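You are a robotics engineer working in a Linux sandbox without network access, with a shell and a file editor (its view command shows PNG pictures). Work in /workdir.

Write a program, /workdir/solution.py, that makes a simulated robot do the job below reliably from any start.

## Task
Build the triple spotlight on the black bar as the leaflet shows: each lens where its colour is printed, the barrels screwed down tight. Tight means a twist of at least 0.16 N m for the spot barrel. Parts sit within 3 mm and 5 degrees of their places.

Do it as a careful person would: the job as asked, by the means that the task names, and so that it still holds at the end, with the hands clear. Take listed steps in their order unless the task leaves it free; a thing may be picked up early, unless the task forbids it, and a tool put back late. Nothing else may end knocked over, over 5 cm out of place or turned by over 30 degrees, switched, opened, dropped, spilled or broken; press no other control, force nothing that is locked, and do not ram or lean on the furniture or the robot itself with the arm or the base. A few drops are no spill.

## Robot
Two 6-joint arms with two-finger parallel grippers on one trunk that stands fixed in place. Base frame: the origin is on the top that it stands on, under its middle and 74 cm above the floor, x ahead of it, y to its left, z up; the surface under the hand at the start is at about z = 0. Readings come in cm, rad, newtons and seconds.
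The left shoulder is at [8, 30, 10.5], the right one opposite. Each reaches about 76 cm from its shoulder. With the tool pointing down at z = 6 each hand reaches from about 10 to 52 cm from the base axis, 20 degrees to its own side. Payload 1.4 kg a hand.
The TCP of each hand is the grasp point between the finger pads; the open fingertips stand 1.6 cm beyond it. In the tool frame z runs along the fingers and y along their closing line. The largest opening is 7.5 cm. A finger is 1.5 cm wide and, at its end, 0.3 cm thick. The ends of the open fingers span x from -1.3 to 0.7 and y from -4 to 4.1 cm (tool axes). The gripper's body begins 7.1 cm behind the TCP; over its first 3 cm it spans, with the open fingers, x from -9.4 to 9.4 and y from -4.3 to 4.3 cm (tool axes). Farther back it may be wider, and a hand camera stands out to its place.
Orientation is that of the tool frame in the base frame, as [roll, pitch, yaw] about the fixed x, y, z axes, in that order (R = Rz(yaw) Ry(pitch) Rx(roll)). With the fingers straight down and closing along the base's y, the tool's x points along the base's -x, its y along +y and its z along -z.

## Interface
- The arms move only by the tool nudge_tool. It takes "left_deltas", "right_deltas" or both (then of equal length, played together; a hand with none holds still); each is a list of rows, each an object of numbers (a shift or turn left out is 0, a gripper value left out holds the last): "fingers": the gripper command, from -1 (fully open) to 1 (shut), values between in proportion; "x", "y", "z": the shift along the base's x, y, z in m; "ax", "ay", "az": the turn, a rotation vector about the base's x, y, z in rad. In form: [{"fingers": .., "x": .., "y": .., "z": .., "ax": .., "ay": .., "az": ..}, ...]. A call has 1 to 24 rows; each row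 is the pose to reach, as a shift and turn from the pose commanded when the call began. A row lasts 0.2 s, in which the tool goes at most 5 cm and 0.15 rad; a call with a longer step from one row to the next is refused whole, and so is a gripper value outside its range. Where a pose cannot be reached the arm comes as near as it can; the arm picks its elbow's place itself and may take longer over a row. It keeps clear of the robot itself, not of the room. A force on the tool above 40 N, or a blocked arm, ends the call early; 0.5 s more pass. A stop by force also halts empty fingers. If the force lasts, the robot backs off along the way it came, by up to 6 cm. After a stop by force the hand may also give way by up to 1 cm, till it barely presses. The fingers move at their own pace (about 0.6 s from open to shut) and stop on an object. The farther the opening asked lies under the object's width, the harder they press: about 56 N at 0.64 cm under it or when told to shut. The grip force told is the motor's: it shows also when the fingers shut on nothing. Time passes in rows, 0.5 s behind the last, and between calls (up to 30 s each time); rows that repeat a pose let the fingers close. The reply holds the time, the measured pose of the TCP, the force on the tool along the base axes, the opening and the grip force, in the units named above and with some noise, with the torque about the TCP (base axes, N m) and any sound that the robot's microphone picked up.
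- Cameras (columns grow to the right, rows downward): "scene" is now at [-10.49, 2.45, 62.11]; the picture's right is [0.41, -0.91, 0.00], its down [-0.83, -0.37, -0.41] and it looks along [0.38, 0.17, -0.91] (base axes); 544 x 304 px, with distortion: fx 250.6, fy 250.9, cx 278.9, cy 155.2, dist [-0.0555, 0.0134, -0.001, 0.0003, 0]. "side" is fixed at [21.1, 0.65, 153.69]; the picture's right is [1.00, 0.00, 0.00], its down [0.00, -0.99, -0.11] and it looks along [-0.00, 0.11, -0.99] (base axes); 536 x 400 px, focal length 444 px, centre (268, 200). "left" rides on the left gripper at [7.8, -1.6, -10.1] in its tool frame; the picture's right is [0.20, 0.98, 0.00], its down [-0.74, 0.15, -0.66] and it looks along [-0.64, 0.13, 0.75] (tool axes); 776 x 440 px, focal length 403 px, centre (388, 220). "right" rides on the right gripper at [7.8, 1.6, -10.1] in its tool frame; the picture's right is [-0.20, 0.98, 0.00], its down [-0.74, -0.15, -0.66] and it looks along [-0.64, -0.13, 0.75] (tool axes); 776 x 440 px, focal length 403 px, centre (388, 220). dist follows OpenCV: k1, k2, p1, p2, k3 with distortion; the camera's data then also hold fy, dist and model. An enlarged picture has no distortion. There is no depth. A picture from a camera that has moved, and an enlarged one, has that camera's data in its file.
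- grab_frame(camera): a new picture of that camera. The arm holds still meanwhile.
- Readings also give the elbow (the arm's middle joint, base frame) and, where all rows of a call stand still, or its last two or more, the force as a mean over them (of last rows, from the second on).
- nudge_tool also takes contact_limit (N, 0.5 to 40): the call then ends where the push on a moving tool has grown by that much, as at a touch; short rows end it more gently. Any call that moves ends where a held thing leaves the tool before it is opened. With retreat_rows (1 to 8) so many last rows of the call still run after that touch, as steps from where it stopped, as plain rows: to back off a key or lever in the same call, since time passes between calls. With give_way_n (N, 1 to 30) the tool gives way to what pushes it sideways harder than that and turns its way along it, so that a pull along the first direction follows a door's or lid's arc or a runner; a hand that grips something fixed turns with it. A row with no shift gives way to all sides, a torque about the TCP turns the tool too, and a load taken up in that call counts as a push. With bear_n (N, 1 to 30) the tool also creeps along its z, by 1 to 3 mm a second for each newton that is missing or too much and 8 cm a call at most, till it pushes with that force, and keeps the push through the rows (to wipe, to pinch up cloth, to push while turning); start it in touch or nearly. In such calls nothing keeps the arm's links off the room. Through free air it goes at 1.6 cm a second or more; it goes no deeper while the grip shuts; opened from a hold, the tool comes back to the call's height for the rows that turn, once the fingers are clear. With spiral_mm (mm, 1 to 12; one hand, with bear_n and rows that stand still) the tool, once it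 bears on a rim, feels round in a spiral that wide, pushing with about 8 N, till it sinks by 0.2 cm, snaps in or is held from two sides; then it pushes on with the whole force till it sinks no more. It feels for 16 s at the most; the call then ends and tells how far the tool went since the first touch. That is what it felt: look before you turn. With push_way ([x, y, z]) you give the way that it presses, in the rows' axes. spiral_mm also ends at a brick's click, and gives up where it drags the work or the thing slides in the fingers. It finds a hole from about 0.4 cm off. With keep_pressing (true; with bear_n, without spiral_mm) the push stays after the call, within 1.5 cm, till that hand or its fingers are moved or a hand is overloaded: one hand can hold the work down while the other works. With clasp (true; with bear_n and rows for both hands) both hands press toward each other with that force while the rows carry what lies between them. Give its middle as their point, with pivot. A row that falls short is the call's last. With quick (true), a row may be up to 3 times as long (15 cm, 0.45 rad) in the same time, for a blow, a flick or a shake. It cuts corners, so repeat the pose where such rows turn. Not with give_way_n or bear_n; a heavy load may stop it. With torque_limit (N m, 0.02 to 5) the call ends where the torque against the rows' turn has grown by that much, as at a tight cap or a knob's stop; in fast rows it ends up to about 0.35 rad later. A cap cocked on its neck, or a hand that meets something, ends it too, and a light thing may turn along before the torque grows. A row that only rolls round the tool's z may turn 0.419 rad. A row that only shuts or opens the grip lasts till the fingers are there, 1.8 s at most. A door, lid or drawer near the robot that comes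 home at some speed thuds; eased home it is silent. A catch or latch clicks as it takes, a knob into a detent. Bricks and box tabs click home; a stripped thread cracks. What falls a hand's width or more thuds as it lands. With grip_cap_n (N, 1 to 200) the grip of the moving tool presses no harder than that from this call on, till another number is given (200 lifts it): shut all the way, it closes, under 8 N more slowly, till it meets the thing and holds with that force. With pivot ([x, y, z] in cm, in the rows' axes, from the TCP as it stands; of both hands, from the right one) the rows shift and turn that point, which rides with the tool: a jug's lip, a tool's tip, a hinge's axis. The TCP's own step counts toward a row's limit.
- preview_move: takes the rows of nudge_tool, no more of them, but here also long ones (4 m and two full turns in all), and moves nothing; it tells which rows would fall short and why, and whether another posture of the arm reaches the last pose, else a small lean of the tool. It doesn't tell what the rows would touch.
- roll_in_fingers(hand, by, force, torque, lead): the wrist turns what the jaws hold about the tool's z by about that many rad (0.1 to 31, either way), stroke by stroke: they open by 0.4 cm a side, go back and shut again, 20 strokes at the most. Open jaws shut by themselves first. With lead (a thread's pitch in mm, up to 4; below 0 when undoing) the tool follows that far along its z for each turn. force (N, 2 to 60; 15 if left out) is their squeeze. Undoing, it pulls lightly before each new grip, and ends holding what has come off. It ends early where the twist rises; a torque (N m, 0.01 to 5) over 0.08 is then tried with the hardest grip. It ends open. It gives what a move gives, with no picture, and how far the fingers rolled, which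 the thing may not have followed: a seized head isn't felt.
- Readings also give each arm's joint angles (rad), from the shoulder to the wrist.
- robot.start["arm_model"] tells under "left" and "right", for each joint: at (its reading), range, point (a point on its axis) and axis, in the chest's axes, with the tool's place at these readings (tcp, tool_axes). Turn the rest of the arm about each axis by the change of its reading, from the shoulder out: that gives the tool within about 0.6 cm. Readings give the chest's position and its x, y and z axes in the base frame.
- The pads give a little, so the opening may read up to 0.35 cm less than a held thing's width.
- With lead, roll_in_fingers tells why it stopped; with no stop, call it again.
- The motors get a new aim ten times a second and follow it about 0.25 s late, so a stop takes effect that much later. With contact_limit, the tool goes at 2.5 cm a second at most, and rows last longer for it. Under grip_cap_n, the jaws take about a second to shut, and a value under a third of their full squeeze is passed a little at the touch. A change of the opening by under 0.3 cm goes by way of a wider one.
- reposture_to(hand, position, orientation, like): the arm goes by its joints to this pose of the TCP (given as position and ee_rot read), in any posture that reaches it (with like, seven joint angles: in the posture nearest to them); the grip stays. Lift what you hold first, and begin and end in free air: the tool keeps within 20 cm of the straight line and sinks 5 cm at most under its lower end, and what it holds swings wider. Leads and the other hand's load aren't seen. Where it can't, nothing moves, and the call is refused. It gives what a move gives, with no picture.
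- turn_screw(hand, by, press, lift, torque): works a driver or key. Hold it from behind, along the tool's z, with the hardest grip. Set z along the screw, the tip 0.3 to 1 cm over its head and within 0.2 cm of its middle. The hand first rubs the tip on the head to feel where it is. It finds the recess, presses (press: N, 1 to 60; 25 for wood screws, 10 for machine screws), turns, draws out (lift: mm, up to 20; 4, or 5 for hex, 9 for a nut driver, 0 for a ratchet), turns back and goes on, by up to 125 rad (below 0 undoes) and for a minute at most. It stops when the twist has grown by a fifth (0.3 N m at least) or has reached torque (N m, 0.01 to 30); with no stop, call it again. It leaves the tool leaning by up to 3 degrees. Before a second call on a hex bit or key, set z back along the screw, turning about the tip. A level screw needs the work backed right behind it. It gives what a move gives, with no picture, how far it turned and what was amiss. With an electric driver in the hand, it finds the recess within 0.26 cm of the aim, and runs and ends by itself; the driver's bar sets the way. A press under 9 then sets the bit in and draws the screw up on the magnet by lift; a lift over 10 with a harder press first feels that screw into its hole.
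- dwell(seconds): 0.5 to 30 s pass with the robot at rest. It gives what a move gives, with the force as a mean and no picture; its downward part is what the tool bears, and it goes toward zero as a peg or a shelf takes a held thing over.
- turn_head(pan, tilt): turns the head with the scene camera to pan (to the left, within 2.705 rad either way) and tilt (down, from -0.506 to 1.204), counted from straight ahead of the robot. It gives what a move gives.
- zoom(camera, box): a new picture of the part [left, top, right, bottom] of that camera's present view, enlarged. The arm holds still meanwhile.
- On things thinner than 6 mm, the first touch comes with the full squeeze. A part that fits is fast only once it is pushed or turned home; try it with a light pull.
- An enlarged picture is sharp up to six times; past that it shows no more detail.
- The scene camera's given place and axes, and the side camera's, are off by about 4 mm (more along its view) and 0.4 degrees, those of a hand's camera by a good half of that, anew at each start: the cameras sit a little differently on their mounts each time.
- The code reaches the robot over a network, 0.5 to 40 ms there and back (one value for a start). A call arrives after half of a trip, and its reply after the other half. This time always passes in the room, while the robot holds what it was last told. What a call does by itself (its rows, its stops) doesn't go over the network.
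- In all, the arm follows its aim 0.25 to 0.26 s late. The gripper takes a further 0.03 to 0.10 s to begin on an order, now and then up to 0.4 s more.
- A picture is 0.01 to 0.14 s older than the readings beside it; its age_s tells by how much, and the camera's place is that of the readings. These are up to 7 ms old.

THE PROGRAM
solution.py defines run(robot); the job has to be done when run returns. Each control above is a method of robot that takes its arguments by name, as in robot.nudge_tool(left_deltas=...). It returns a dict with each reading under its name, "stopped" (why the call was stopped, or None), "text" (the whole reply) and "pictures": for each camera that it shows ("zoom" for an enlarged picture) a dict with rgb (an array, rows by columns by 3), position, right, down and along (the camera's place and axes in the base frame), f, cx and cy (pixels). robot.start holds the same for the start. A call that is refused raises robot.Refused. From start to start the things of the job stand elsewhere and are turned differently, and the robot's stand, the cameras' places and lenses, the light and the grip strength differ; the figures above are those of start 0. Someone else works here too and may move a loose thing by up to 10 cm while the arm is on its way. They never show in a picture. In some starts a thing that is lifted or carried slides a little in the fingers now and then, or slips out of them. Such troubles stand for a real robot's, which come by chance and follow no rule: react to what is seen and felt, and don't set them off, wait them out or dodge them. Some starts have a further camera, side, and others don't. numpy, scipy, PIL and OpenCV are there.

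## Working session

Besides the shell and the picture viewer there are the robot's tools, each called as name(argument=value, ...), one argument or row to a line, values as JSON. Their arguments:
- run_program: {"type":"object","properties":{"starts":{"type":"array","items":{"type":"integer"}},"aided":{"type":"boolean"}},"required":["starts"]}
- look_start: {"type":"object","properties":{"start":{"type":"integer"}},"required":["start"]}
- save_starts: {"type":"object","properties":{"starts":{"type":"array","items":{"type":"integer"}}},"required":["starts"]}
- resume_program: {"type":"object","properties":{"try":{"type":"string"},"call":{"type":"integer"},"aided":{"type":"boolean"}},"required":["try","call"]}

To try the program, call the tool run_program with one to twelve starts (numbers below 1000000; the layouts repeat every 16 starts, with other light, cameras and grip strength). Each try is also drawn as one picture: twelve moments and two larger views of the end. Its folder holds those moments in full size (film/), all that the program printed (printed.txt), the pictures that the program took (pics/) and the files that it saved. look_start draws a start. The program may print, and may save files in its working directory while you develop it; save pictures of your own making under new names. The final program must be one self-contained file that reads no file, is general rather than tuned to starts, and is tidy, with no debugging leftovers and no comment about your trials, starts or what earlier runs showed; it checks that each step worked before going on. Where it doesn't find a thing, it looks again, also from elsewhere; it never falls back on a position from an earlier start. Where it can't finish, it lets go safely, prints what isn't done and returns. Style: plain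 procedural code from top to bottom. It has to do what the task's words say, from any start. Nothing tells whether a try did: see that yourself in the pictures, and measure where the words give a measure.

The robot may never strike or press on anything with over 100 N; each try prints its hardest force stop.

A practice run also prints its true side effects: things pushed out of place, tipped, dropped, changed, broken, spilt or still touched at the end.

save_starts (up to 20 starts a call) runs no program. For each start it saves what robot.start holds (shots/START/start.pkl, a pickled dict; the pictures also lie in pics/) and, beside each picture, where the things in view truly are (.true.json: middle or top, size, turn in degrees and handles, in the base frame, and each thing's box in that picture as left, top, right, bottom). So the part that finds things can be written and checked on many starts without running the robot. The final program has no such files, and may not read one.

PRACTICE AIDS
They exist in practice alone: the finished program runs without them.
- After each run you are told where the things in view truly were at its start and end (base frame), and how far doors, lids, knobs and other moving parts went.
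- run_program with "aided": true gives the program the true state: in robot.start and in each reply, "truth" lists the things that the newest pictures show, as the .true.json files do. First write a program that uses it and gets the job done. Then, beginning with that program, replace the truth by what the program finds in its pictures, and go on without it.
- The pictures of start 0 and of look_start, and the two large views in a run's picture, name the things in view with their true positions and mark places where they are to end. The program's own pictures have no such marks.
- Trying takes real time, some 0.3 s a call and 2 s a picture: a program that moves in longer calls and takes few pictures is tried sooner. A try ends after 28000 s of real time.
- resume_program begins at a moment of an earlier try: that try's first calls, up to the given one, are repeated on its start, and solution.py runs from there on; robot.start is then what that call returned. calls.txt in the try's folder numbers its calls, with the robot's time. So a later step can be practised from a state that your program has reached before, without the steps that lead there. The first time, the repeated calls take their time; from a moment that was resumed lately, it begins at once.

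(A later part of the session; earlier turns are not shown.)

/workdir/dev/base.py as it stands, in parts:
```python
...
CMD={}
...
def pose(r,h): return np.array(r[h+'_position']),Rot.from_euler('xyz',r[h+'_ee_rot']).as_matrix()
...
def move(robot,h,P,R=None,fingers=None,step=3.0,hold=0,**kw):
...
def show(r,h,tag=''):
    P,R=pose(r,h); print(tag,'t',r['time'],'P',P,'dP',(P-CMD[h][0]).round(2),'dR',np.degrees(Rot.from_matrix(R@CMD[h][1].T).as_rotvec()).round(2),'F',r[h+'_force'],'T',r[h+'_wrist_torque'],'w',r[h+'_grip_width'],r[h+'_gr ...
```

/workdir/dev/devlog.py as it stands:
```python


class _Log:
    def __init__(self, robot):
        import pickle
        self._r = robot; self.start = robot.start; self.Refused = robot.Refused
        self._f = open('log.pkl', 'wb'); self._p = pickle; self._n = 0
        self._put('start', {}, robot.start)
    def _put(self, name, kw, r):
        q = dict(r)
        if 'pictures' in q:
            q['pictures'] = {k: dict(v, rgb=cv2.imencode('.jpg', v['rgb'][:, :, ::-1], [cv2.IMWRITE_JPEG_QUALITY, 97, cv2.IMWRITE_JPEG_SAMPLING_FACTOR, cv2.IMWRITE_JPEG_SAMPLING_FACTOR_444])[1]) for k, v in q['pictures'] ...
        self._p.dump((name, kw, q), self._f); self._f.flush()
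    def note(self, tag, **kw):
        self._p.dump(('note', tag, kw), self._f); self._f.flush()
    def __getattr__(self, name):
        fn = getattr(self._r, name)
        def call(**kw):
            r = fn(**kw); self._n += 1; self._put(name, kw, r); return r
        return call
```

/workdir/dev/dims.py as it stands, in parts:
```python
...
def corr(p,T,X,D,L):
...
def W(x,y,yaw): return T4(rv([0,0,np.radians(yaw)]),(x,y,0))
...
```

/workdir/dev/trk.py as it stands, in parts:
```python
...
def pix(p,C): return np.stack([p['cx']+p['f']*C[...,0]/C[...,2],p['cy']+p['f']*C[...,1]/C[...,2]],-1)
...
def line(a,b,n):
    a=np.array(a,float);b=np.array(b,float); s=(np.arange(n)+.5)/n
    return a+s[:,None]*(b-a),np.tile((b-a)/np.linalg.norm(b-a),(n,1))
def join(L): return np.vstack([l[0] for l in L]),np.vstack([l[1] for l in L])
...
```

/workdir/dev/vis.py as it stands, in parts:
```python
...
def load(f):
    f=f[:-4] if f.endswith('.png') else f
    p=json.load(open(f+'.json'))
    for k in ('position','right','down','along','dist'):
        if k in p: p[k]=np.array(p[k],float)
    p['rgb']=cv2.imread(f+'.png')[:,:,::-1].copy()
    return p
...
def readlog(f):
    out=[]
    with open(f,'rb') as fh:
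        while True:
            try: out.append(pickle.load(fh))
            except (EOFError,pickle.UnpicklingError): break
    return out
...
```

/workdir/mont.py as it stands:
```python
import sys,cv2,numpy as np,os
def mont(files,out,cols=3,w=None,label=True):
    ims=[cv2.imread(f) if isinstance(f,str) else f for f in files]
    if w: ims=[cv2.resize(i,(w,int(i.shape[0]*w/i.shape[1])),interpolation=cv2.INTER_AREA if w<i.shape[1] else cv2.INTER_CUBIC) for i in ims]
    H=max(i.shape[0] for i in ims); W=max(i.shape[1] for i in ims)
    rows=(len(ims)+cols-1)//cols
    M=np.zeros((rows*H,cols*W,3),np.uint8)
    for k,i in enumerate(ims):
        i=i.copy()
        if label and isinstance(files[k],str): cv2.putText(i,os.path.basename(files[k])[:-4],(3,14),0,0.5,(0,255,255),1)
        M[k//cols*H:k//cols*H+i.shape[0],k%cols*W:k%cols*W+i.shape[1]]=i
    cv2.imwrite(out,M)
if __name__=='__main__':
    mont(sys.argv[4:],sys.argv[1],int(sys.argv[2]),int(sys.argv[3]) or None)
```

View /workdir/pics/a.png

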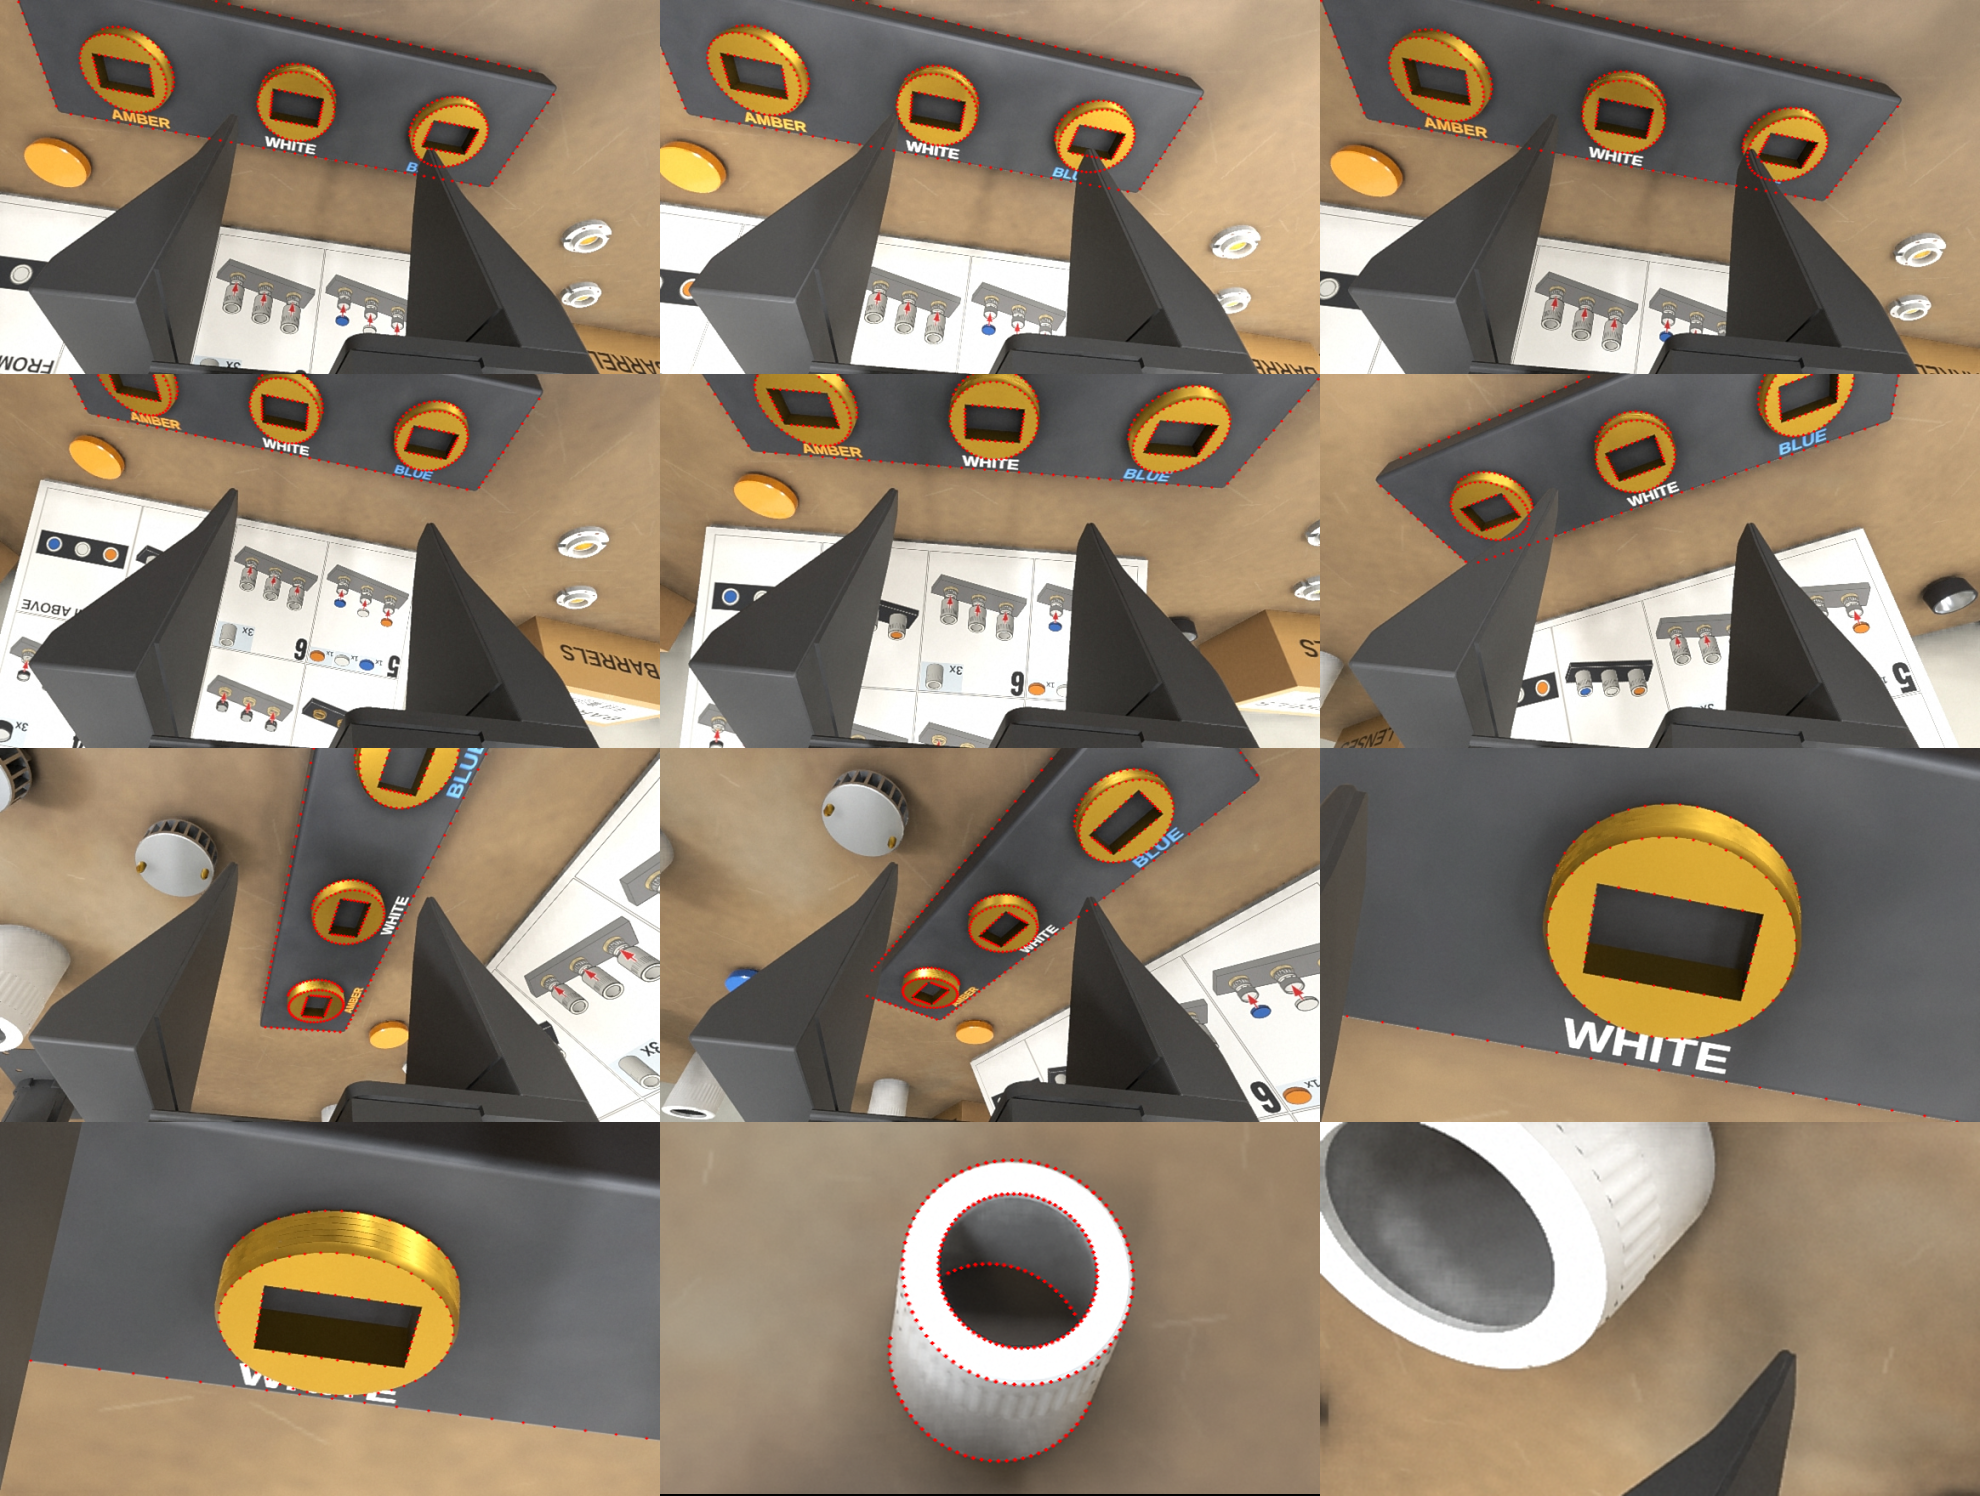

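View /workdir/pics/b.png

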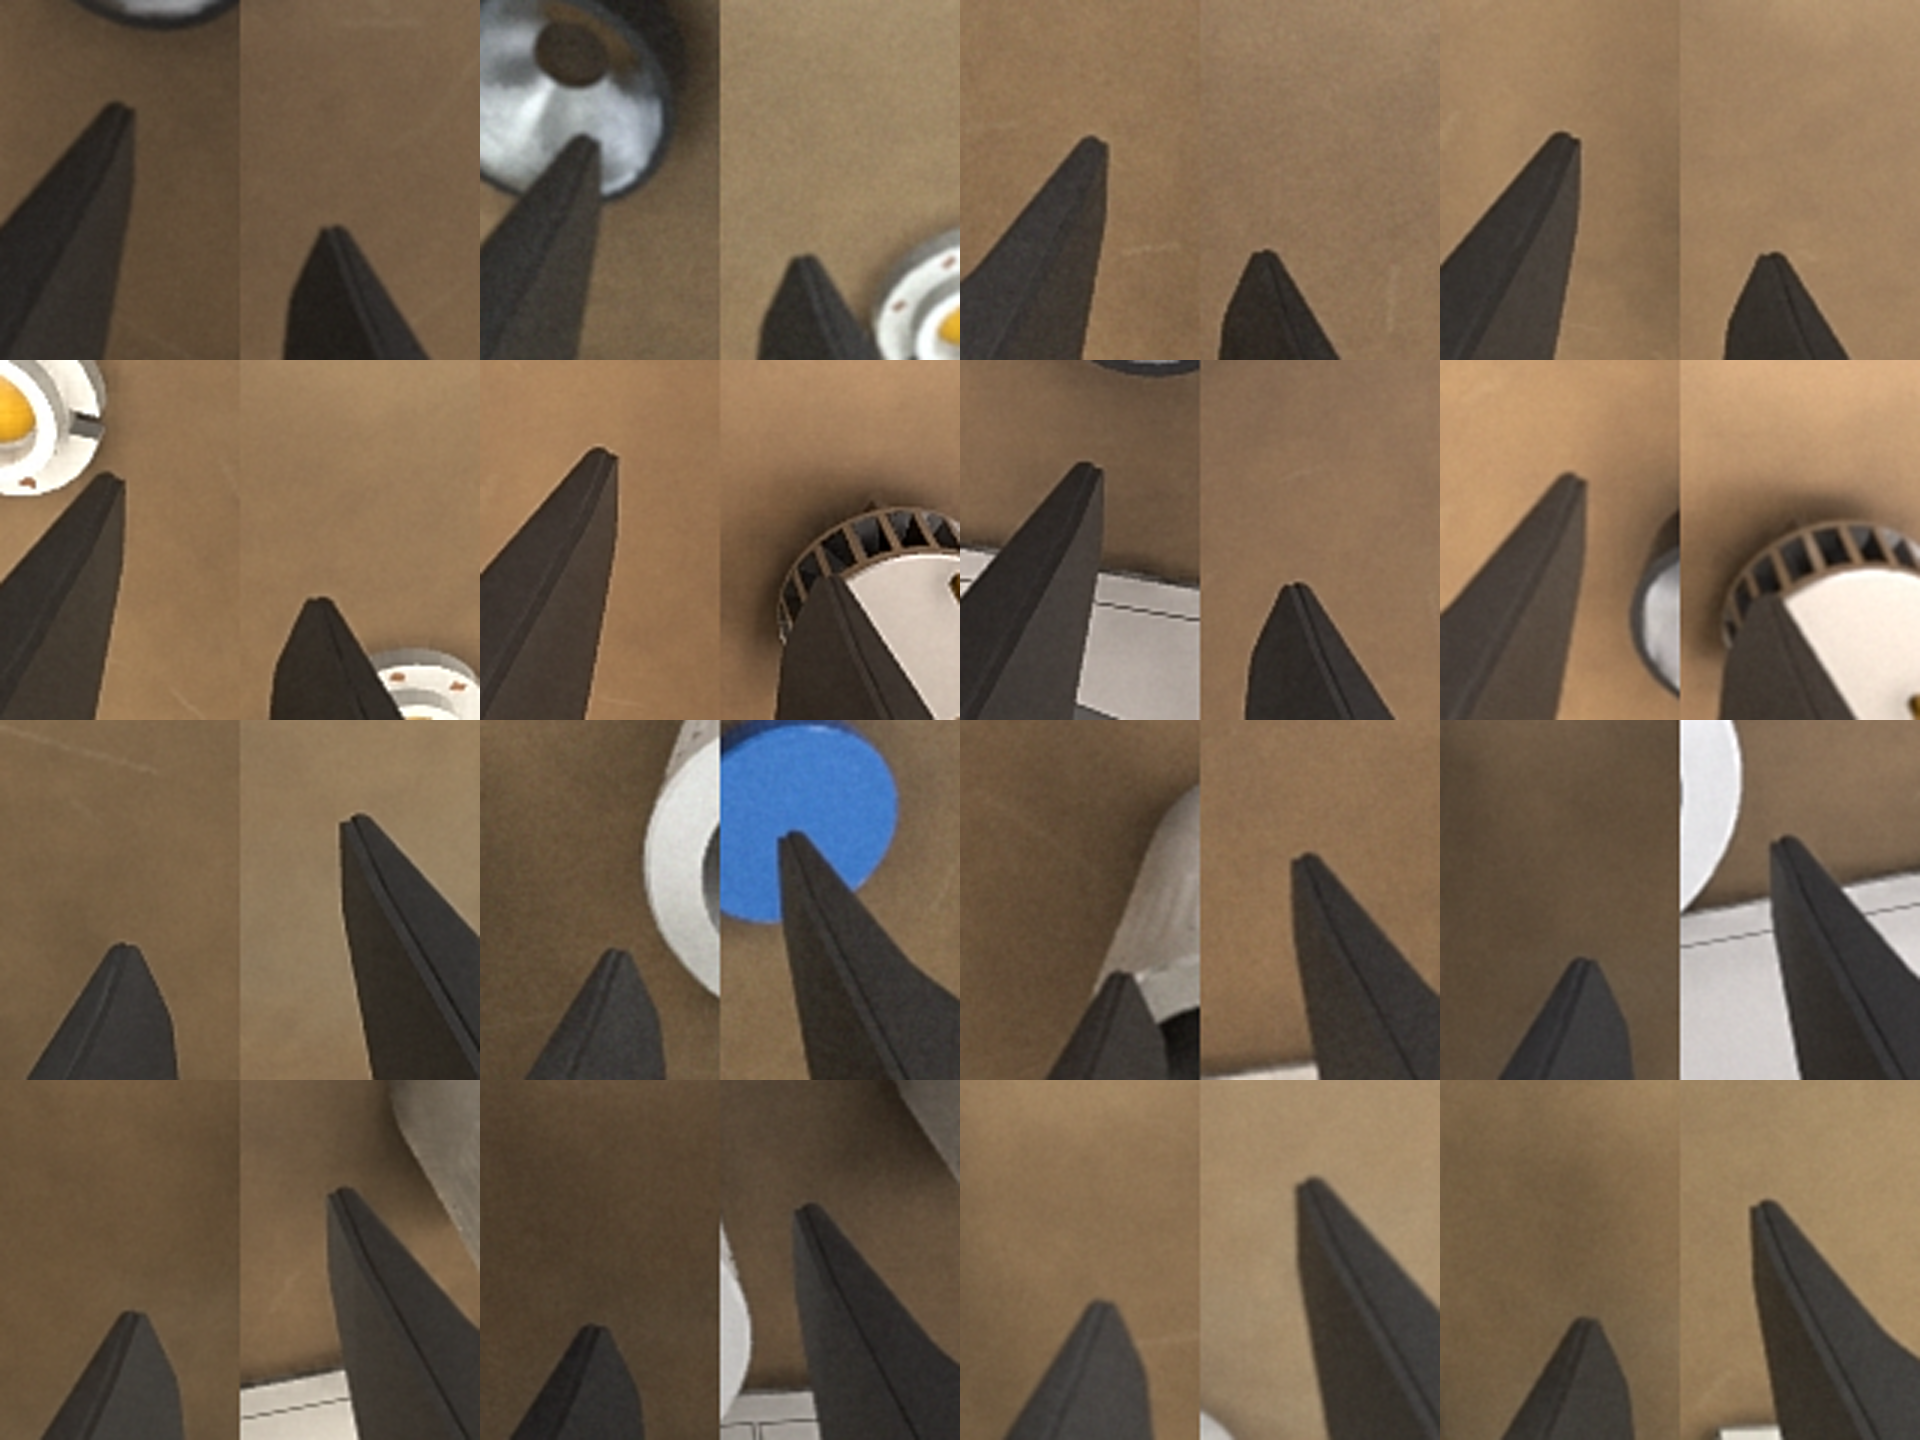

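```bash
cd /workdir; cat > dev/arm.py <<'EOF'
import numpy as np, cv2
from scipy.spatial.transform import Rotation as Rot
def rv(v): return Rot.from_rotvec(v).as_matrix()
def T4(R=np.eye(3),p=(0,0,0)):
    T=np.eye(4); T[:3,:3]=R; T[:3,3]=p; return T
DOWN=np.diag([-1.,1,-1])
BASE={'left':np.array([6.,30,10.5]),'right':np.array([6.,-30,10.5])}
LOW=np.array([-2.58,-1.536,0.035,-1.536,-1.536,-2.06]); HIGH=np.array([2.58,2.06,3.054,1.536,1.536,2.06])
def chain(h,q):
    R=rv([0,0,q[0]]); p=BASE[h].copy(); P=[p]; A=[np.array([0,0,1.])]
    p=p+R@[2,0,0]
    for a,v in ((q[1],[0,0,26.4]),(q[2],[-6,0,24.5]),(q[3],[0,0,7.4])):
        P.append(p); A.append(R[:,1]); R=R@rv([0,a,0]); p=p+R@v
    P.append(p); A.append(R[:,0]); R=R@rv([q[4],0,0])
    P.append(p); A.append(R[:,2]); R=R@rv([0,0,q[5]])
    p=p+R@[4.4,0,16.63]
    A=np.array(A); return T4(R,p),np.c_[np.cross(A,p-np.array(P)),A].T
def fk(h,q): return chain(h,q)[0]
def ik(h,T):
    R=T[:3,:3]; w=T[:3,3]-R@[4.4,0,16.63]-BASE[h]
    q0=np.arctan2(w[1],w[0]); M=rv([0,0,-q0])@R
    pitch=np.arctan2(M[0,2],M[2,2])%(2*np.pi); q4=-np.arcsin(np.clip(M[1,2],-1,1)); q5=np.arctan2(M[1,0],M[1,1])
    x=np.hypot(w[0],w[1])-2-7.4*np.sin(pitch); z=w[2]-7.4*np.cos(pitch); L=np.hypot(6,24.5)
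    c=(x*x+z*z-26.4**2-L*L)/(2*26.4*L)
    if abs(c)>1: return None
    e=np.arccos(c); q1=np.arctan2(x,z)-np.arctan2(L*np.sin(e),26.4+L*c); q2=e+np.arctan2(6,24.5)
    return np.array([q0,q1,q2,pitch-q1-q2,q4,q5])
def toolT(r,h): return T4(Rot.from_euler('xyz',r[h+'_ee_rot']).as_matrix(),r[h+'_position'])
EOF
cat > dev/a3.py <<'EOF'
import sys; sys.path.insert(0,'dev'); sys.path.insert(0,'.')
from vis import readlog
from arm import *
np.set_printoptions(linewidth=200,suppress=True,precision=3)
L=readlog('runs/005_start9/log.pkl')
E=[];Tq=[];Q=[];QJ=[]
for n,kw,r in L:
    if n=='nudge_tool': last=r
    if n=='note':
        q=ik('left',toolT(last,'left')); Q.append(q); QJ.append(last['left_joint angles'])
        if r['ax']<3:
            qc=ik('left',T4(r['R'],r['P'])); T,J=chain('left',q); J=J.copy(); J[:3]/=100
            E.append(qc-q); Tq.append(J.T@np.r_[last['left_force'],last['left_wrist_torque']])
E=np.array(E);Tq=np.array(Tq)
for j in range(6):
    p=np.polyfit(E[:,j],Tq[:,j],1); print(j,p,np.std(Tq[:,j]-np.polyval(p,E[:,j])),E[:,j].min(),E[:,j].max())
Q=np.array(Q);QJ=np.array(QJ)[:,[0,1,3,4,5,6]]; d=Q-(QJ-[0,0,0,0,np.pi/2,0])*[-1,1,1,1,-1,-1]
print(d.mean(0)*1000,d.std(0)*1000); print(Q[-1],QJ[-1])
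print(ik('right',toolT(last,'right')),last['right_joint angles'])
cam=[(r['pictures']['left']) for n,kw,r in L if n=='grab_frame']
Ts=[]
for n,kw,r in L:
    if n=='nudge_tool': last=r
    if n=='grab_frame':
        p=r['pictures']['left']; C=T4(np.array([p['right'],p['down'],p['along']]).T,p['position']); Ts.append(np.linalg.inv(toolT(last,'left'))@C)
print(np.mean(Ts,0).round(4).tolist(),np.std(Ts,0))
import pickle
for h in ('left','right'):
  M=[]
  for s in range(16):
    r=pickle.load(open(f'shots/{s}/start.pkl','rb')); p=r['pictures'][h]; C=T4(np.array([p['right'],p['down'],p['along']]).T,p['position']); M.append(np.linalg.inv(toolT(r,h))@C)
  print(np.mean(M,0).round(4).tolist(),np.std(M,0))
EOF
python3 dev/a3.py
```

```text
0 [-17.967   0.023] 0.19802014780850483 -0.00987706563151669 0.011497382368365172
1 [14.68   0.096] 0.28872439261934646 -0.03500861591800419 0.02599598040341977
2 [-53.346  -0.22 ] 0.29288326256172736 -0.02846383386595952 0.020662417460099558
3 [20.245  0.141] 0.5109105040655716 -0.025142012838776484 0.028128968980699165
4 [23.402  0.375] 0.11638530865769176 -0.016362570679258562 -0.010928456070189397
5 [-5.106 -0.014] 0.07639687459648453 -0.017909096679200487 0.01258841761651286
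[ 0.08  -0.039 -0.063 -0.025  0.111  0.156] [0.665 0.887 1.089 1.008 0.807 0.81 ]
[-0.482 -0.008  1.827  1.222 -0.143 -1.488] [ 0.482 -0.009  1.827  1.222  1.714  1.489]
[ 0.009  0.444  1.288  1.413 -0.018  0.018] [0.01, 0.442, 0.0, 1.29, 1.412, 1.553, 0.019]
[[0.2028, -0.7385, -0.643, 7.8211], [0.9792, 0.1526, 0.1335, -1.6647], [-0.0005, -0.6567, 0.7541, -10.0976], [0.0, 0.0, 0.0, 1.0]] [[0.003 0.001 0.001 0.028]
 [0.001 0.002 0.002 0.038]
 [0.001 0.001 0.001 0.023]
 [0.    0.    0.    0.   ]]
[[0.2031, -0.7384, -0.6431, 7.8166], [0.9792, 0.1536, 0.1329, -1.6139], [0.0006, -0.6567, 0.7542, -10.0918], [0.0, 0.0, 0.0, 1.0]] [[0.001 0.001 0.001 0.039]
 [0.    0.001 0.001 0.031]
 [0.001 0.001 0.001 0.022]
 [0.    0.    0.    0.   ]]
[[-0.2023, -0.7386, -0.6431, 7.8103], [0.9793, -0.1525, -0.1329, 1.6077], [0.0001, -0.6566, 0.7542, -10.0928], [0.0, 0.0, 0.0, 1.0]] [[0.001 0.001 0.001 0.054]
 [0.    0.001 0.001 0.066]
 [0.001 0.001 0.001 0.015]
 [0.    0.    0.    0.   ]]
```

```bash
cd /workdir; cat > dev/a4.py <<'EOF'
import sys; sys.path.insert(0,'dev'); sys.path.insert(0,'.')
from vis import readlog
from arm import *
from scipy.optimize import least_squares
np.set_printoptions(linewidth=200,suppress=True,precision=3)
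L=readlog('runs/005_start9/log.pkl')
E=[];Js=[];W=[]
for n,kw,r in L:
    if n=='nudge_tool': last=r
    if n=='note' and (r['ax']<3 or r['k']<4):
        q=ik('left',toolT(last,'left'))
        qc=ik('left',T4(r['R'],r['P'])); T,J=chain('left',q); J=J.copy(); J[:3]/=100
        E.append(qc-q); Js.append(J); W.append(np.r_[last['left_force'],last['left_wrist_torque']])
E=np.array(E);W=np.array(W)
A=np.linalg.lstsq(np.c_[E,np.ones(len(E))],W,rcond=None)[0]; print(A.T, (W-np.c_[E,np.ones(len(E))]@A).std(0))
for s in (1,0.3,0.1,0.03,0.01):
    def f(K):
        S=np.array([1,1,1,s,s,s]); 
        return np.array([-np.linalg.solve((J.T*S).T@(J.T*S)+1e-3*np.eye(6),(J.T*S).T@(K[:6]*e+K[6:]))*S for J,e in zip(Js,E)])
    o=least_squares(lambda K:((f(K)-W)*[1,1,1,15,15,15]).ravel(),np.r_[80,80,80,10,10,10,np.zeros(6)]); print(s,o.x,(f(o.x)-W).std(0))
print(-np.linalg.inv(Js[40].T))
EOF
python3 dev/a4.py
```

```text
[[-26.161 -60.352  75.318 -12.903  20.133  -7.366   0.405]
 [-27.326  54.961 -47.388   7.406  -5.679 -18.602  -0.115]
 [-12.35    0.177  78.062  -5.786  16.878  12.624   0.481]
 [  0.57   -0.038  -0.052  -1.492   2.182  -0.608  -0.001]
 [ -0.122  -0.031  -0.193  -2.142  -1.456   0.276   0.008]
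 [  2.675  -0.225   0.267   0.263  -0.147   1.113   0.003]] [0.577 0.53  0.536 0.022 0.019 0.021]
1 [-1.001 -1.11   5.423 -0.163  2.298  2.237  0.016 -0.055  0.006  0.003 -0.02   0.014] [1.931 1.499 1.096 0.051 0.05  0.028]
0.3 [-0.97  -1.218  5.735 -0.243  2.323  2.268  0.016 -0.056  0.007  0.002 -0.021  0.013] [1.925 1.495 1.089 0.052 0.051 0.029]
0.1 [-0.645 -2.236  8.633 -1.091  2.536  2.536  0.013 -0.061  0.022 -0.006 -0.021  0.012] [1.869 1.457 1.027 0.055 0.054 0.03 ]
0.03 [  4.826  -6.305  35.835 -10.313   4.662   5.431  -0.017  -0.095   0.171  -0.094  -0.033   0.001] [1.333 1.105 0.718 0.064 0.061 0.036]
0.01 [17.793  9.297 84.545  2.548 12.047 25.624 -0.211 -0.241  0.59  -0.222 -0.292 -0.104] [0.831 0.768 0.6   0.033 0.033 0.028]
[[-1.667 -3.258  4.44  -1.206  0.022 -1.667]
 [-2.196  2.459 -3.351  0.861  0.028 -2.196]
 [ 0.    -0.118  4.127 -4.009  0.     0.   ]
 [ 0.363 -0.589  0.804 -0.814  0.792  0.374]
 [-0.276 -0.774  0.865 -0.891 -0.601 -0.284]
 [-0.102  0.122 -0.167  0.057 -0.012  0.898]]
```

```bash
cd /workdir; cat > dev/e3.py <<'EOF'
def run(robot):
    robot=_Log(robot)
    for h in ('left','right'):
        CMD[h]=(pose(robot.start,h)[0],DOWN)
    for h in ('left','right'):
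        move(robot,h,[30,CMD[h][0][1],14])
        for f in (-1,-0.2,0.3,1,-1):
            r=move(robot,h,CMD[h][0],fingers=f); show(r,h,f)
            robot.grab_frame(camera=h)
    # side views of the left gripper from the right hand's camera
    move(robot,'left',[30,14,13])
    R=rv([0,0,np.pi/2-0.3])@rv([0,-0.7,0])@DOWN
    move(robot,'right',[25,-12,17],R)
    r=move(robot,'left',[30,14,13],fingers=0); show(r,'left'); show(r,'right')
    robot.grab_frame(camera='right')
    r=move(robot,'left',[30,14,13],rv([0,0,-1.57])@DOWN,fingers=-1); show(r,'left')
    robot.grab_frame(camera='right')
    robot.zoom(camera='scene',box=[150,40,350,200])
EOF
cat dev/base.py dev/devlog.py dev/e3.py > solution.py
```

```text
(no output)
```

run_program(
  starts=[9],
  aided=true,
)

```text
start 9: the program ran to its end; ended at 21 s after 29 calls; force stops 0; side effects: none; picture: runs/007_start9/film.png
truly, at the start (base frame, cm): ceiling bar middle [33.2, 6.1, 1.7], turned 90.0 degrees; heat sink middle [13.3, 10.8, 1.8], turned -142.0 degrees; led module middle [42.4, 35.0, 0.6], turned -67.0 degrees; reflector cup middle [19.3, 19.5, 1.2], turned 18.0 degrees; amber lens middle [43.7, -11.9, 0.6], turned -137.0 degrees; heat sink middle [19.4, 52.1, 1.8], turned 160.0 degrees; led module middle [34.3, 46.4, 0.6], turned 169.0 degrees; reflector cup middle [19.3, 33.3, 1.2], turned -142.0 degrees; white lens middle [39.3, -46.7, 0.6], turned -99.0 degrees; heat sink middle [22.4, 7.5, 1.8], turned 4.0 degrees; led module middle [51.2, 41.2, 0.6], turned -107.0 degrees; reflector cup middle [63.0, 32.1, 1.2], turned 144.0 degrees; blue lens middle [20.9, -16.8, 0.6], turned 111.0 degrees; spot barrel middle [10.6, -4.4, 3.5], turned 28.0 degrees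; spot barrel middle [44.6, -36.3, 3.5], turned -141.0 degrees; spot barrel middle [20.6, -41.0, 3.5], turned -60.0 degrees
truly, at the end (base frame, cm): ceiling bar middle [33.2, 6.1, 1.7], turned 90.0 degrees; heat sink middle [13.3, 10.8, 1.8], turned -142.0 degrees; led module middle [42.4, 35.0, 0.6], turned -67.0 degrees; reflector cup middle [19.3, 19.5, 1.2], turned 18.0 degrees; amber lens middle [43.7, -11.9, 0.6], turned -137.0 degrees; heat sink middle [19.4, 52.1, 1.8], turned 160.0 degrees; led module middle [34.3, 46.4, 0.6], turned 169.0 degrees; reflector cup middle [19.3, 33.3, 1.2], turned -142.0 degrees; white lens middle [39.3, -46.7, 0.6], turned -99.0 degrees; heat sink middle [22.4, 7.5, 1.8], turned 4.0 degrees; led module middle [51.2, 41.2, 0.6], turned -107.0 degrees; reflector cup middle [63.0, 32.1, 1.2], turned 144.0 degrees; blue lens middle [20.9, -16.8, 0.6], turned 111.0 degrees; spot barrel middle [10.6, -4.4, 3.5], turned 28.0 degrees; spot barrel middle [44.6, -36.3, 3.5], turned -141.0 degrees; spot barrel middle [20.6, -41.0, 3.5], turned -60.0 degrees
-1 t 2.1 P [30.52 29.23 13.86] dP [ 0.52  0.01 -0.14] dR [-1.18 -0.12  0.2 ] F [3.3, -0.2, 1.7] T [0.02, 0.03, 0.0] w 7.49 0.0 None
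-0.2 t 3.1 P [30.45 29.22 13.77] dP [ 0.45  0.   -0.23] dR [-1.18  0.11  0.21] F [3.4, -0.4, 1.3] T [0.01, 0.02, -0.01] w 4.49 0.1 None
0.3 t 4.1 P [30.44 29.22 13.77] dP [ 0.44  0.   -0.23] dR [-1.18  0.11  0.21] F [2.5, 0.3, 0.3] T [0.03, -0.03, 0.02] w 2.61 0.1 None
1 t 5.1 P [30.43 29.22 13.77] dP [ 0.43  0.   -0.23] dR [-1.18  0.11  0.21] F [2.4, -0.1, 1.3] T [0.02, 0.01, -0.01] w 0.0 40.3 None
-1 t 6.3 P [30.42 29.22 13.77] dP [ 0.42  0.   -0.23] dR [-1.18  0.11  0.21] F [2.6, 0.0, 1.1] T [-0.01, 0.01, 0.01] w 7.46 0.0 None
-1 t 8.5 P [ 30.14 -29.36  13.87] dP [ 0.14 -0.05 -0.13] dR [ 1.01  0.91 -0.33] F [2.1, 0.8, 1.7] T [0.02, 0.02, 0.0] w 7.49 0.0 None
-0.2 t 9.5 P [ 30.14 -29.36  13.87] dP [ 0.14 -0.05 -0.13] dR [ 1.01  0.91 -0.33] F [2.9, 0.5, 1.4] T [0.0, -0.01, 0.03] w 4.49 0.2 None
0.3 t 10.5 P [ 30.13 -29.36  13.87] dP [ 0.13 -0.05 -0.13] dR [ 1.01  0.91 -0.33] F [2.3, -0.9, 1.1] T [-0.02, 0.02, 0.01] w 2.61 0.0 None
1 t 11.5 P [ 30.13 -29.35  13.87] dP [ 0.13 -0.04 -0.13] dR [ 1.01  0.91 -0.33] F [1.9, -0.4, 1.7] T [0.0, 0.0, 0.0] w 0.0 39.7 None
-1 t 12.7 P [ 30.08 -29.37  13.86] dP [ 0.08 -0.06 -0.14] dR [ 1.01  0.97 -0.33] F [2.5, 0.5, 1.3] T [-0.01, 0.01, 0.05] w 7.49 0.1 None
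 t 18.2 P [29.12 14.39 13.12] dP [-0.88  0.39  0.12] dR [-1.29  1.15 -0.36] F [-3.4, 2.0, -1.2] T [0.01, 0.03, -0.02] w 3.76 0.2 None
 t 18.2 P [ 25.14 -12.51  16.95] dP [ 0.14 -0.51 -0.05] dR [-1.07  1.88 -1.23] F [1.9, 0.1, 1.9] T [-0.07, 0.07, -0.06] w 7.49 0.0 None
 t 21.2 P [30.24 13.63 12.5 ] dP [ 0.24 -0.37 -0.5 ] dR [-0.57  2.08  2.82] F [3.5, -1.3, 0.3] T [-0.04, 0.04, 0.01] w 7.46 0.1 None
```

```bash
cd /workdir; ls runs/007_start9/pics/*.png; F=($(ls runs/007_start9/pics/*.png | grep -v 000_)); python3 mont.py pics/a.png 2 0 ${F[0]} ${F[1]} ${F[3]} ${F[5]} ${F[10]} ${F[11]} ${F[12]}
```

```text
runs/007_start9/pics/000_left.png
runs/007_start9/pics/000_right.png
runs/007_start9/pics/000_scene.png
runs/007_start9/pics/000_side.png
runs/007_start9/pics/003_left.png
runs/007_start9/pics/005_left.png
runs/007_start9/pics/007_left.png
runs/007_start9/pics/010_left.png
runs/007_start9/pics/012_left.png
runs/007_start9/pics/015_right.png
runs/007_start9/pics/017_right.png
runs/007_start9/pics/020_right.png
runs/007_start9/pics/022_right.png
runs/007_start9/pics/024_right.png
runs/007_start9/pics/029_right.png
runs/007_start9/pics/031_right.png
runs/007_start9/pics/032_zoom.png
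```

View /workdir/pics/a.png

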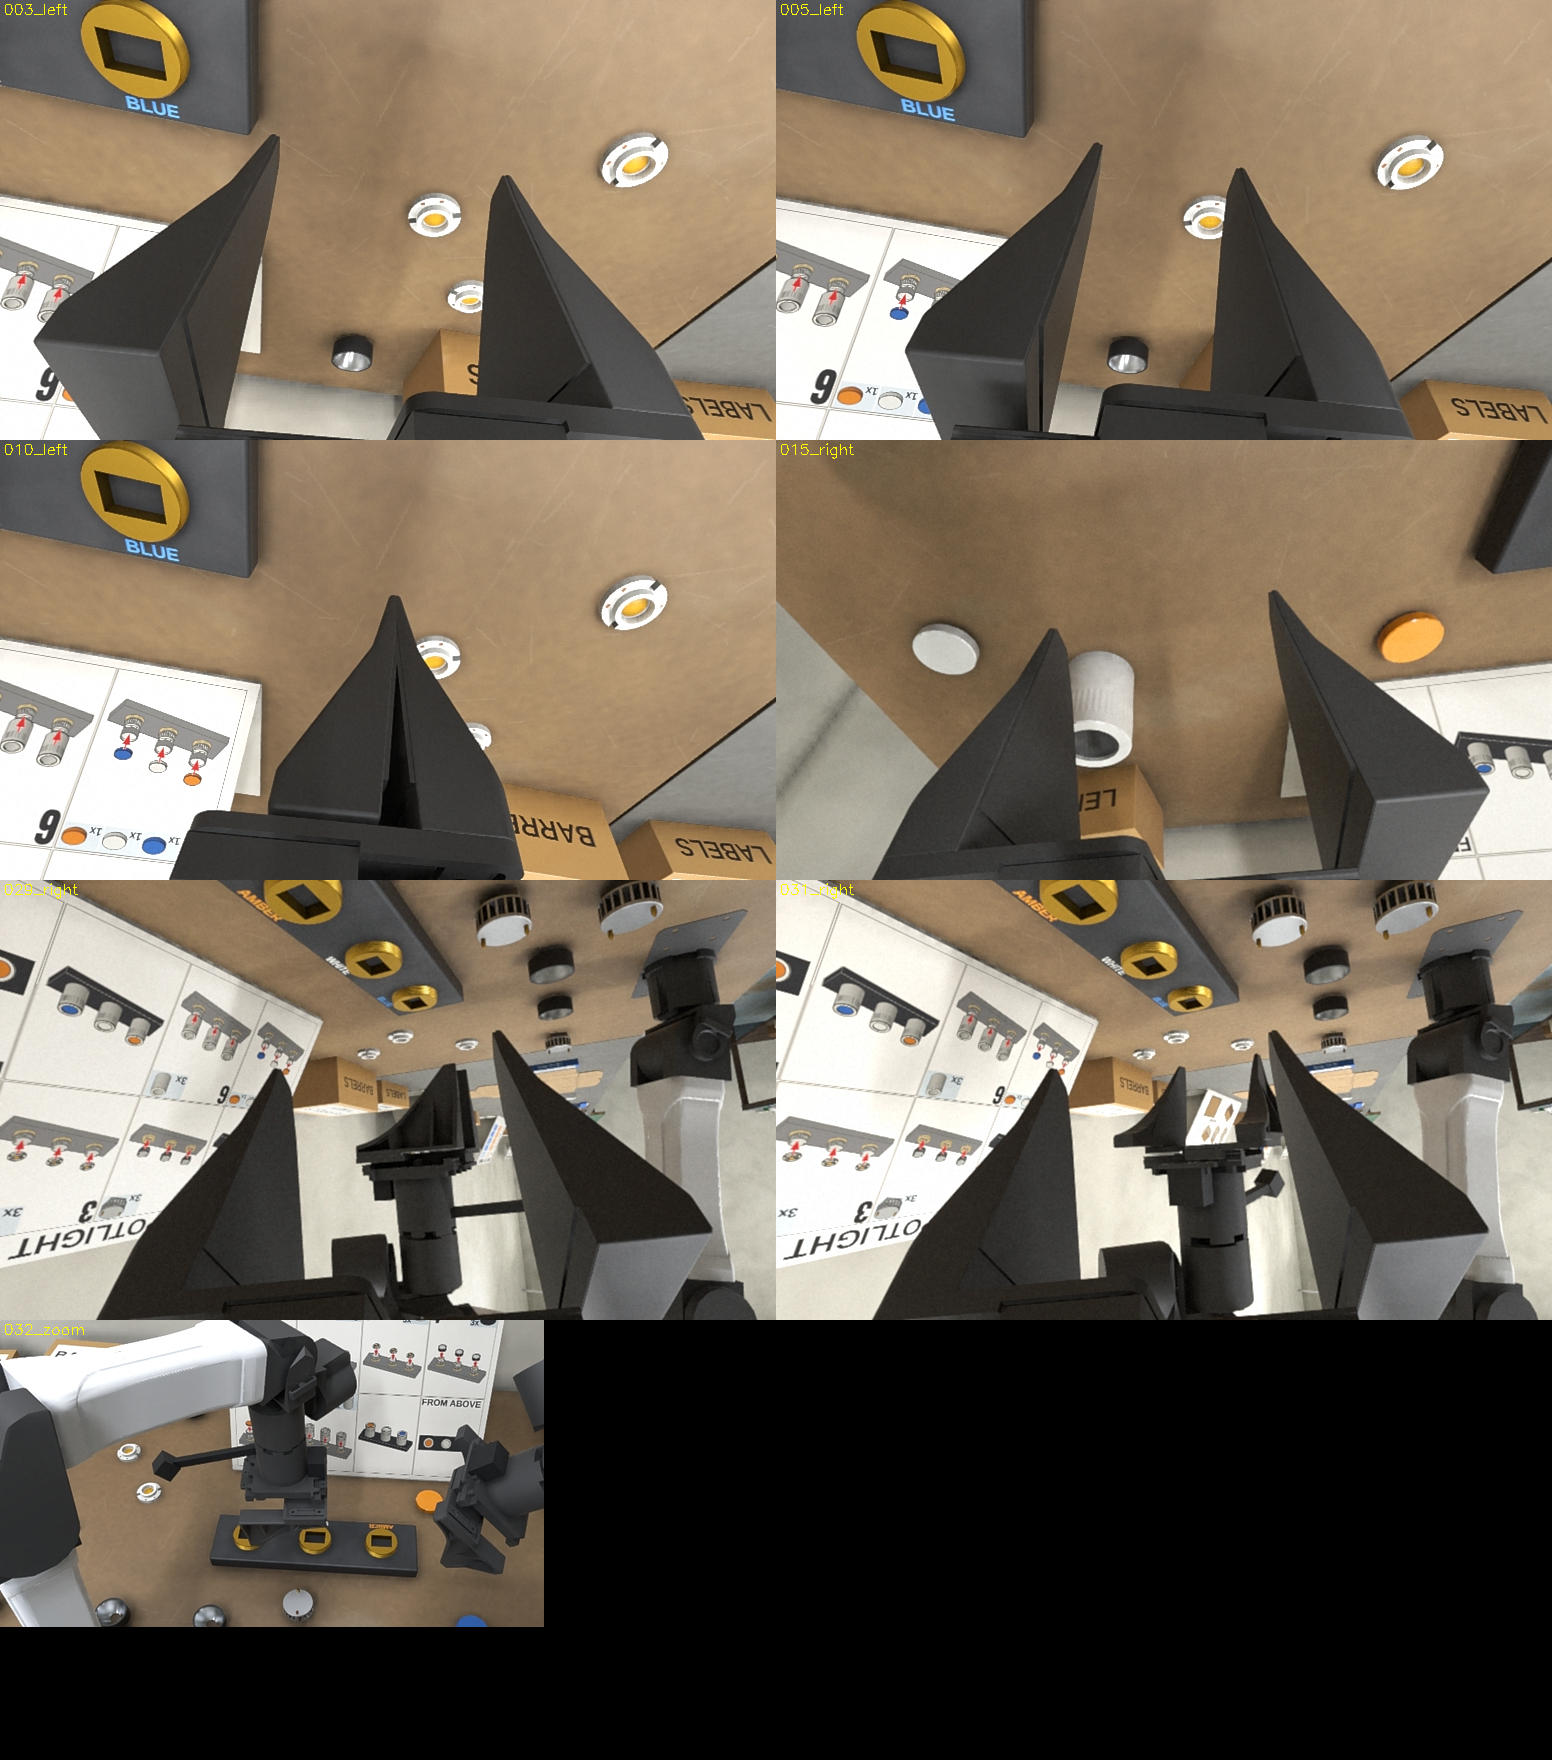

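```bash
cd /workdir; cat > dev/fing.py <<'EOF'
import sys; sys.path.insert(0,'dev'); sys.path.insert(0,'.')
from dims import *
MOUNT=T4(np.array([[0.2027,-0.7385,-0.6431],[0.9792,0.1530,0.1329],[0.0002,-0.6567,0.7542]]),(7.81,-1.61,-10.09))
u,s,v=np.linalg.svd(MOUNT[:3,:3]); MOUNT[:3,:3]=u@v
print(Rot.from_matrix(MOUNT[:3,:3]).as_rotvec(),Rot.from_matrix(MOUNT[:3,:3]).as_euler('xyz',degrees=True))
P=dict(f=403.4,cx=388,cy=220)
def back(uv,y):
    d=MOUNT[:3,:3]@np.array([(uv[0]-388)/403.4,(uv[1]-220)/403.4,1]); return MOUNT[:3,3]+d*(y-MOUNT[1,3])/d[1]
# polylines in start 9 left picture, opening 7.49: (pixel, guessed distance outward from the pad)
lines=[(-1,[((279,140),0),((276,180),0),((262,250),0),((224,420),0)]),(-1,[((270,137),.25),((228,184),.9),((50,323),3.0)]),
       (1,[((502,178),0),((492,202),0),((485,270),0),((478,385),0)]),(1,[((511,179),.25),((545,236),.8),((650,345),3.0)])]
V0=[np.array([back(uv,s*(3.745+dy))-[0,s*3.745,0] for uv,dy in pts]) for s,pts in lines]
for v in V0: print(v)
a='runs/007_start9/pics/'
views=[(load(a+n),w,g,m) for n,w,g,m in [('003_left',7.49,0,0),('005_left',4.49,0,0),('007_left',2.61,0,0),('015_right',7.49,1,1),('017_right',4.49,1,1),('020_right',2.61,1,1)]]
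g=2
for s in range(16):
    if s==9: continue
    for m,h in enumerate(('left','right')): views.append((load(f'shots/{s}/pics/000_{h}'),7.5,g,m)); g+=1
for p,w,_,m in views:
    if m: p['rgb']=p['rgb'][:,::-1].copy()
def model(V,w):
    return join([line(v[i]+[0,s*w/2,0],v[i+1]+[0,s*w/2,0],10) for (s,_),v in zip(lines,V) for i in range(len(v)-1)])
V=V0; off=np.zeros((g,6)); n=sum(v.size for v in V)
def unpack(x):
    k=0;W=[]
    for v in V0: W.append(v+x[k:k+v.size].reshape(v.shape)); k+=v.size
    return W,x[n:].reshape(g,6)
x=np.zeros(n+6*g)
def cam(o): return np.linalg.inv(T4(rv(o[3:]*0.018),o[:3]+MOUNT[:3,3])@T4(MOUNT[:3,:3]))
for L in (16,12,8,5,3,2):
    V,off=unpack(x); obs=[corr(p,cam(off[gi]),*model(V,w),L) for p,w,gi,m in views]
    def f(x):
        V,off=unpack(x); r=[x[:n]*(10 if L>10 else 0.7),x[n:]*2,off.mean(0)*100]; M={w:model(V,w)[0] for w in set(v[1] for v in views)}
        for v in (0,2): r.append((V[v][:,1])*20)
        for (p,w,gi,m),(q,nn,ww) in zip(views,obs):
            T=cam(off[gi]); r.append(((pix(p,M[w]@T[:3,:3].T+T[:3,3])-q)*nn).sum(1)*ww)
        return np.concatenate(r)
    x=least_squares(f,x,loss='cauchy',f_scale=L*.3,max_nfev=8).x
V,off=unpack(x)
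for v in V: print(v.round(2).tolist())
print(off.std(0),off[:2])
ims=[]
for p,w,gi,m in views[:3]+views[6:9]:
    im=p['rgb'][:,:,::-1].copy(); T=cam(off[gi])
    for q in pix(p,model(V,w)[0]@T[:3,:3].T+T[:3,3]): cv2.circle(im,(int(q[0]*16-8),int(q[1]*16-8)),16,(0,0,255),-1,cv2.LINE_AA,4)
    ims.append(im)
mont(ims,'pics/a.png',2)
EOF
time python3 dev/fing.py
```

```text
[-0.599 -0.488  1.304] [-41.047  -0.013  78.306]
[[ 0.543  0.     1.564]
 [-0.864  0.     1.259]
 [-2.251  0.    -0.77 ]
 [-4.5    0.    -5.258]]
[[ 0.714 -0.25   1.374]
 [ 0.394 -0.9   -0.925]
 [-0.12  -3.    -5.447]]
[[ 0.888  0.     1.098]
 [-0.082 -0.     0.994]
 [-1.672 -0.    -0.789]
 [-3.831  0.    -3.808]]
[[ 0.989  0.25   0.973]
 [ 0.787  0.8   -1.472]
 [ 0.234  3.    -4.452]]
[[0.52, -0.0, 1.42], [-0.38, 0.02, 1.32], [-1.77, -0.02, 0.13], [1.53, 0.19, 3.86]]
[[0.57, -0.28, 1.51], [0.59, -0.76, -1.25], [0.58, -2.53, -5.48]]
[[0.91, 0.0, 1.49], [-0.5, -0.01, 1.5], [-1.8, 0.0, 0.12], [-4.76, 0.14, -3.44]]
[[0.59, 0.33, 1.08], [0.61, 0.72, -1.22], [0.61, 2.13, -4.6]]
[0.258 0.139 0.239 0.361 0.321 0.281] [[-0.249  0.002  0.182  0.162 -0.148  0.37 ]
 [ 0.376 -0.191 -0.106 -0.121  0.292  0.063]]
real	0m23.824s
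user	0m32.123s
sys	0m0.351s
```

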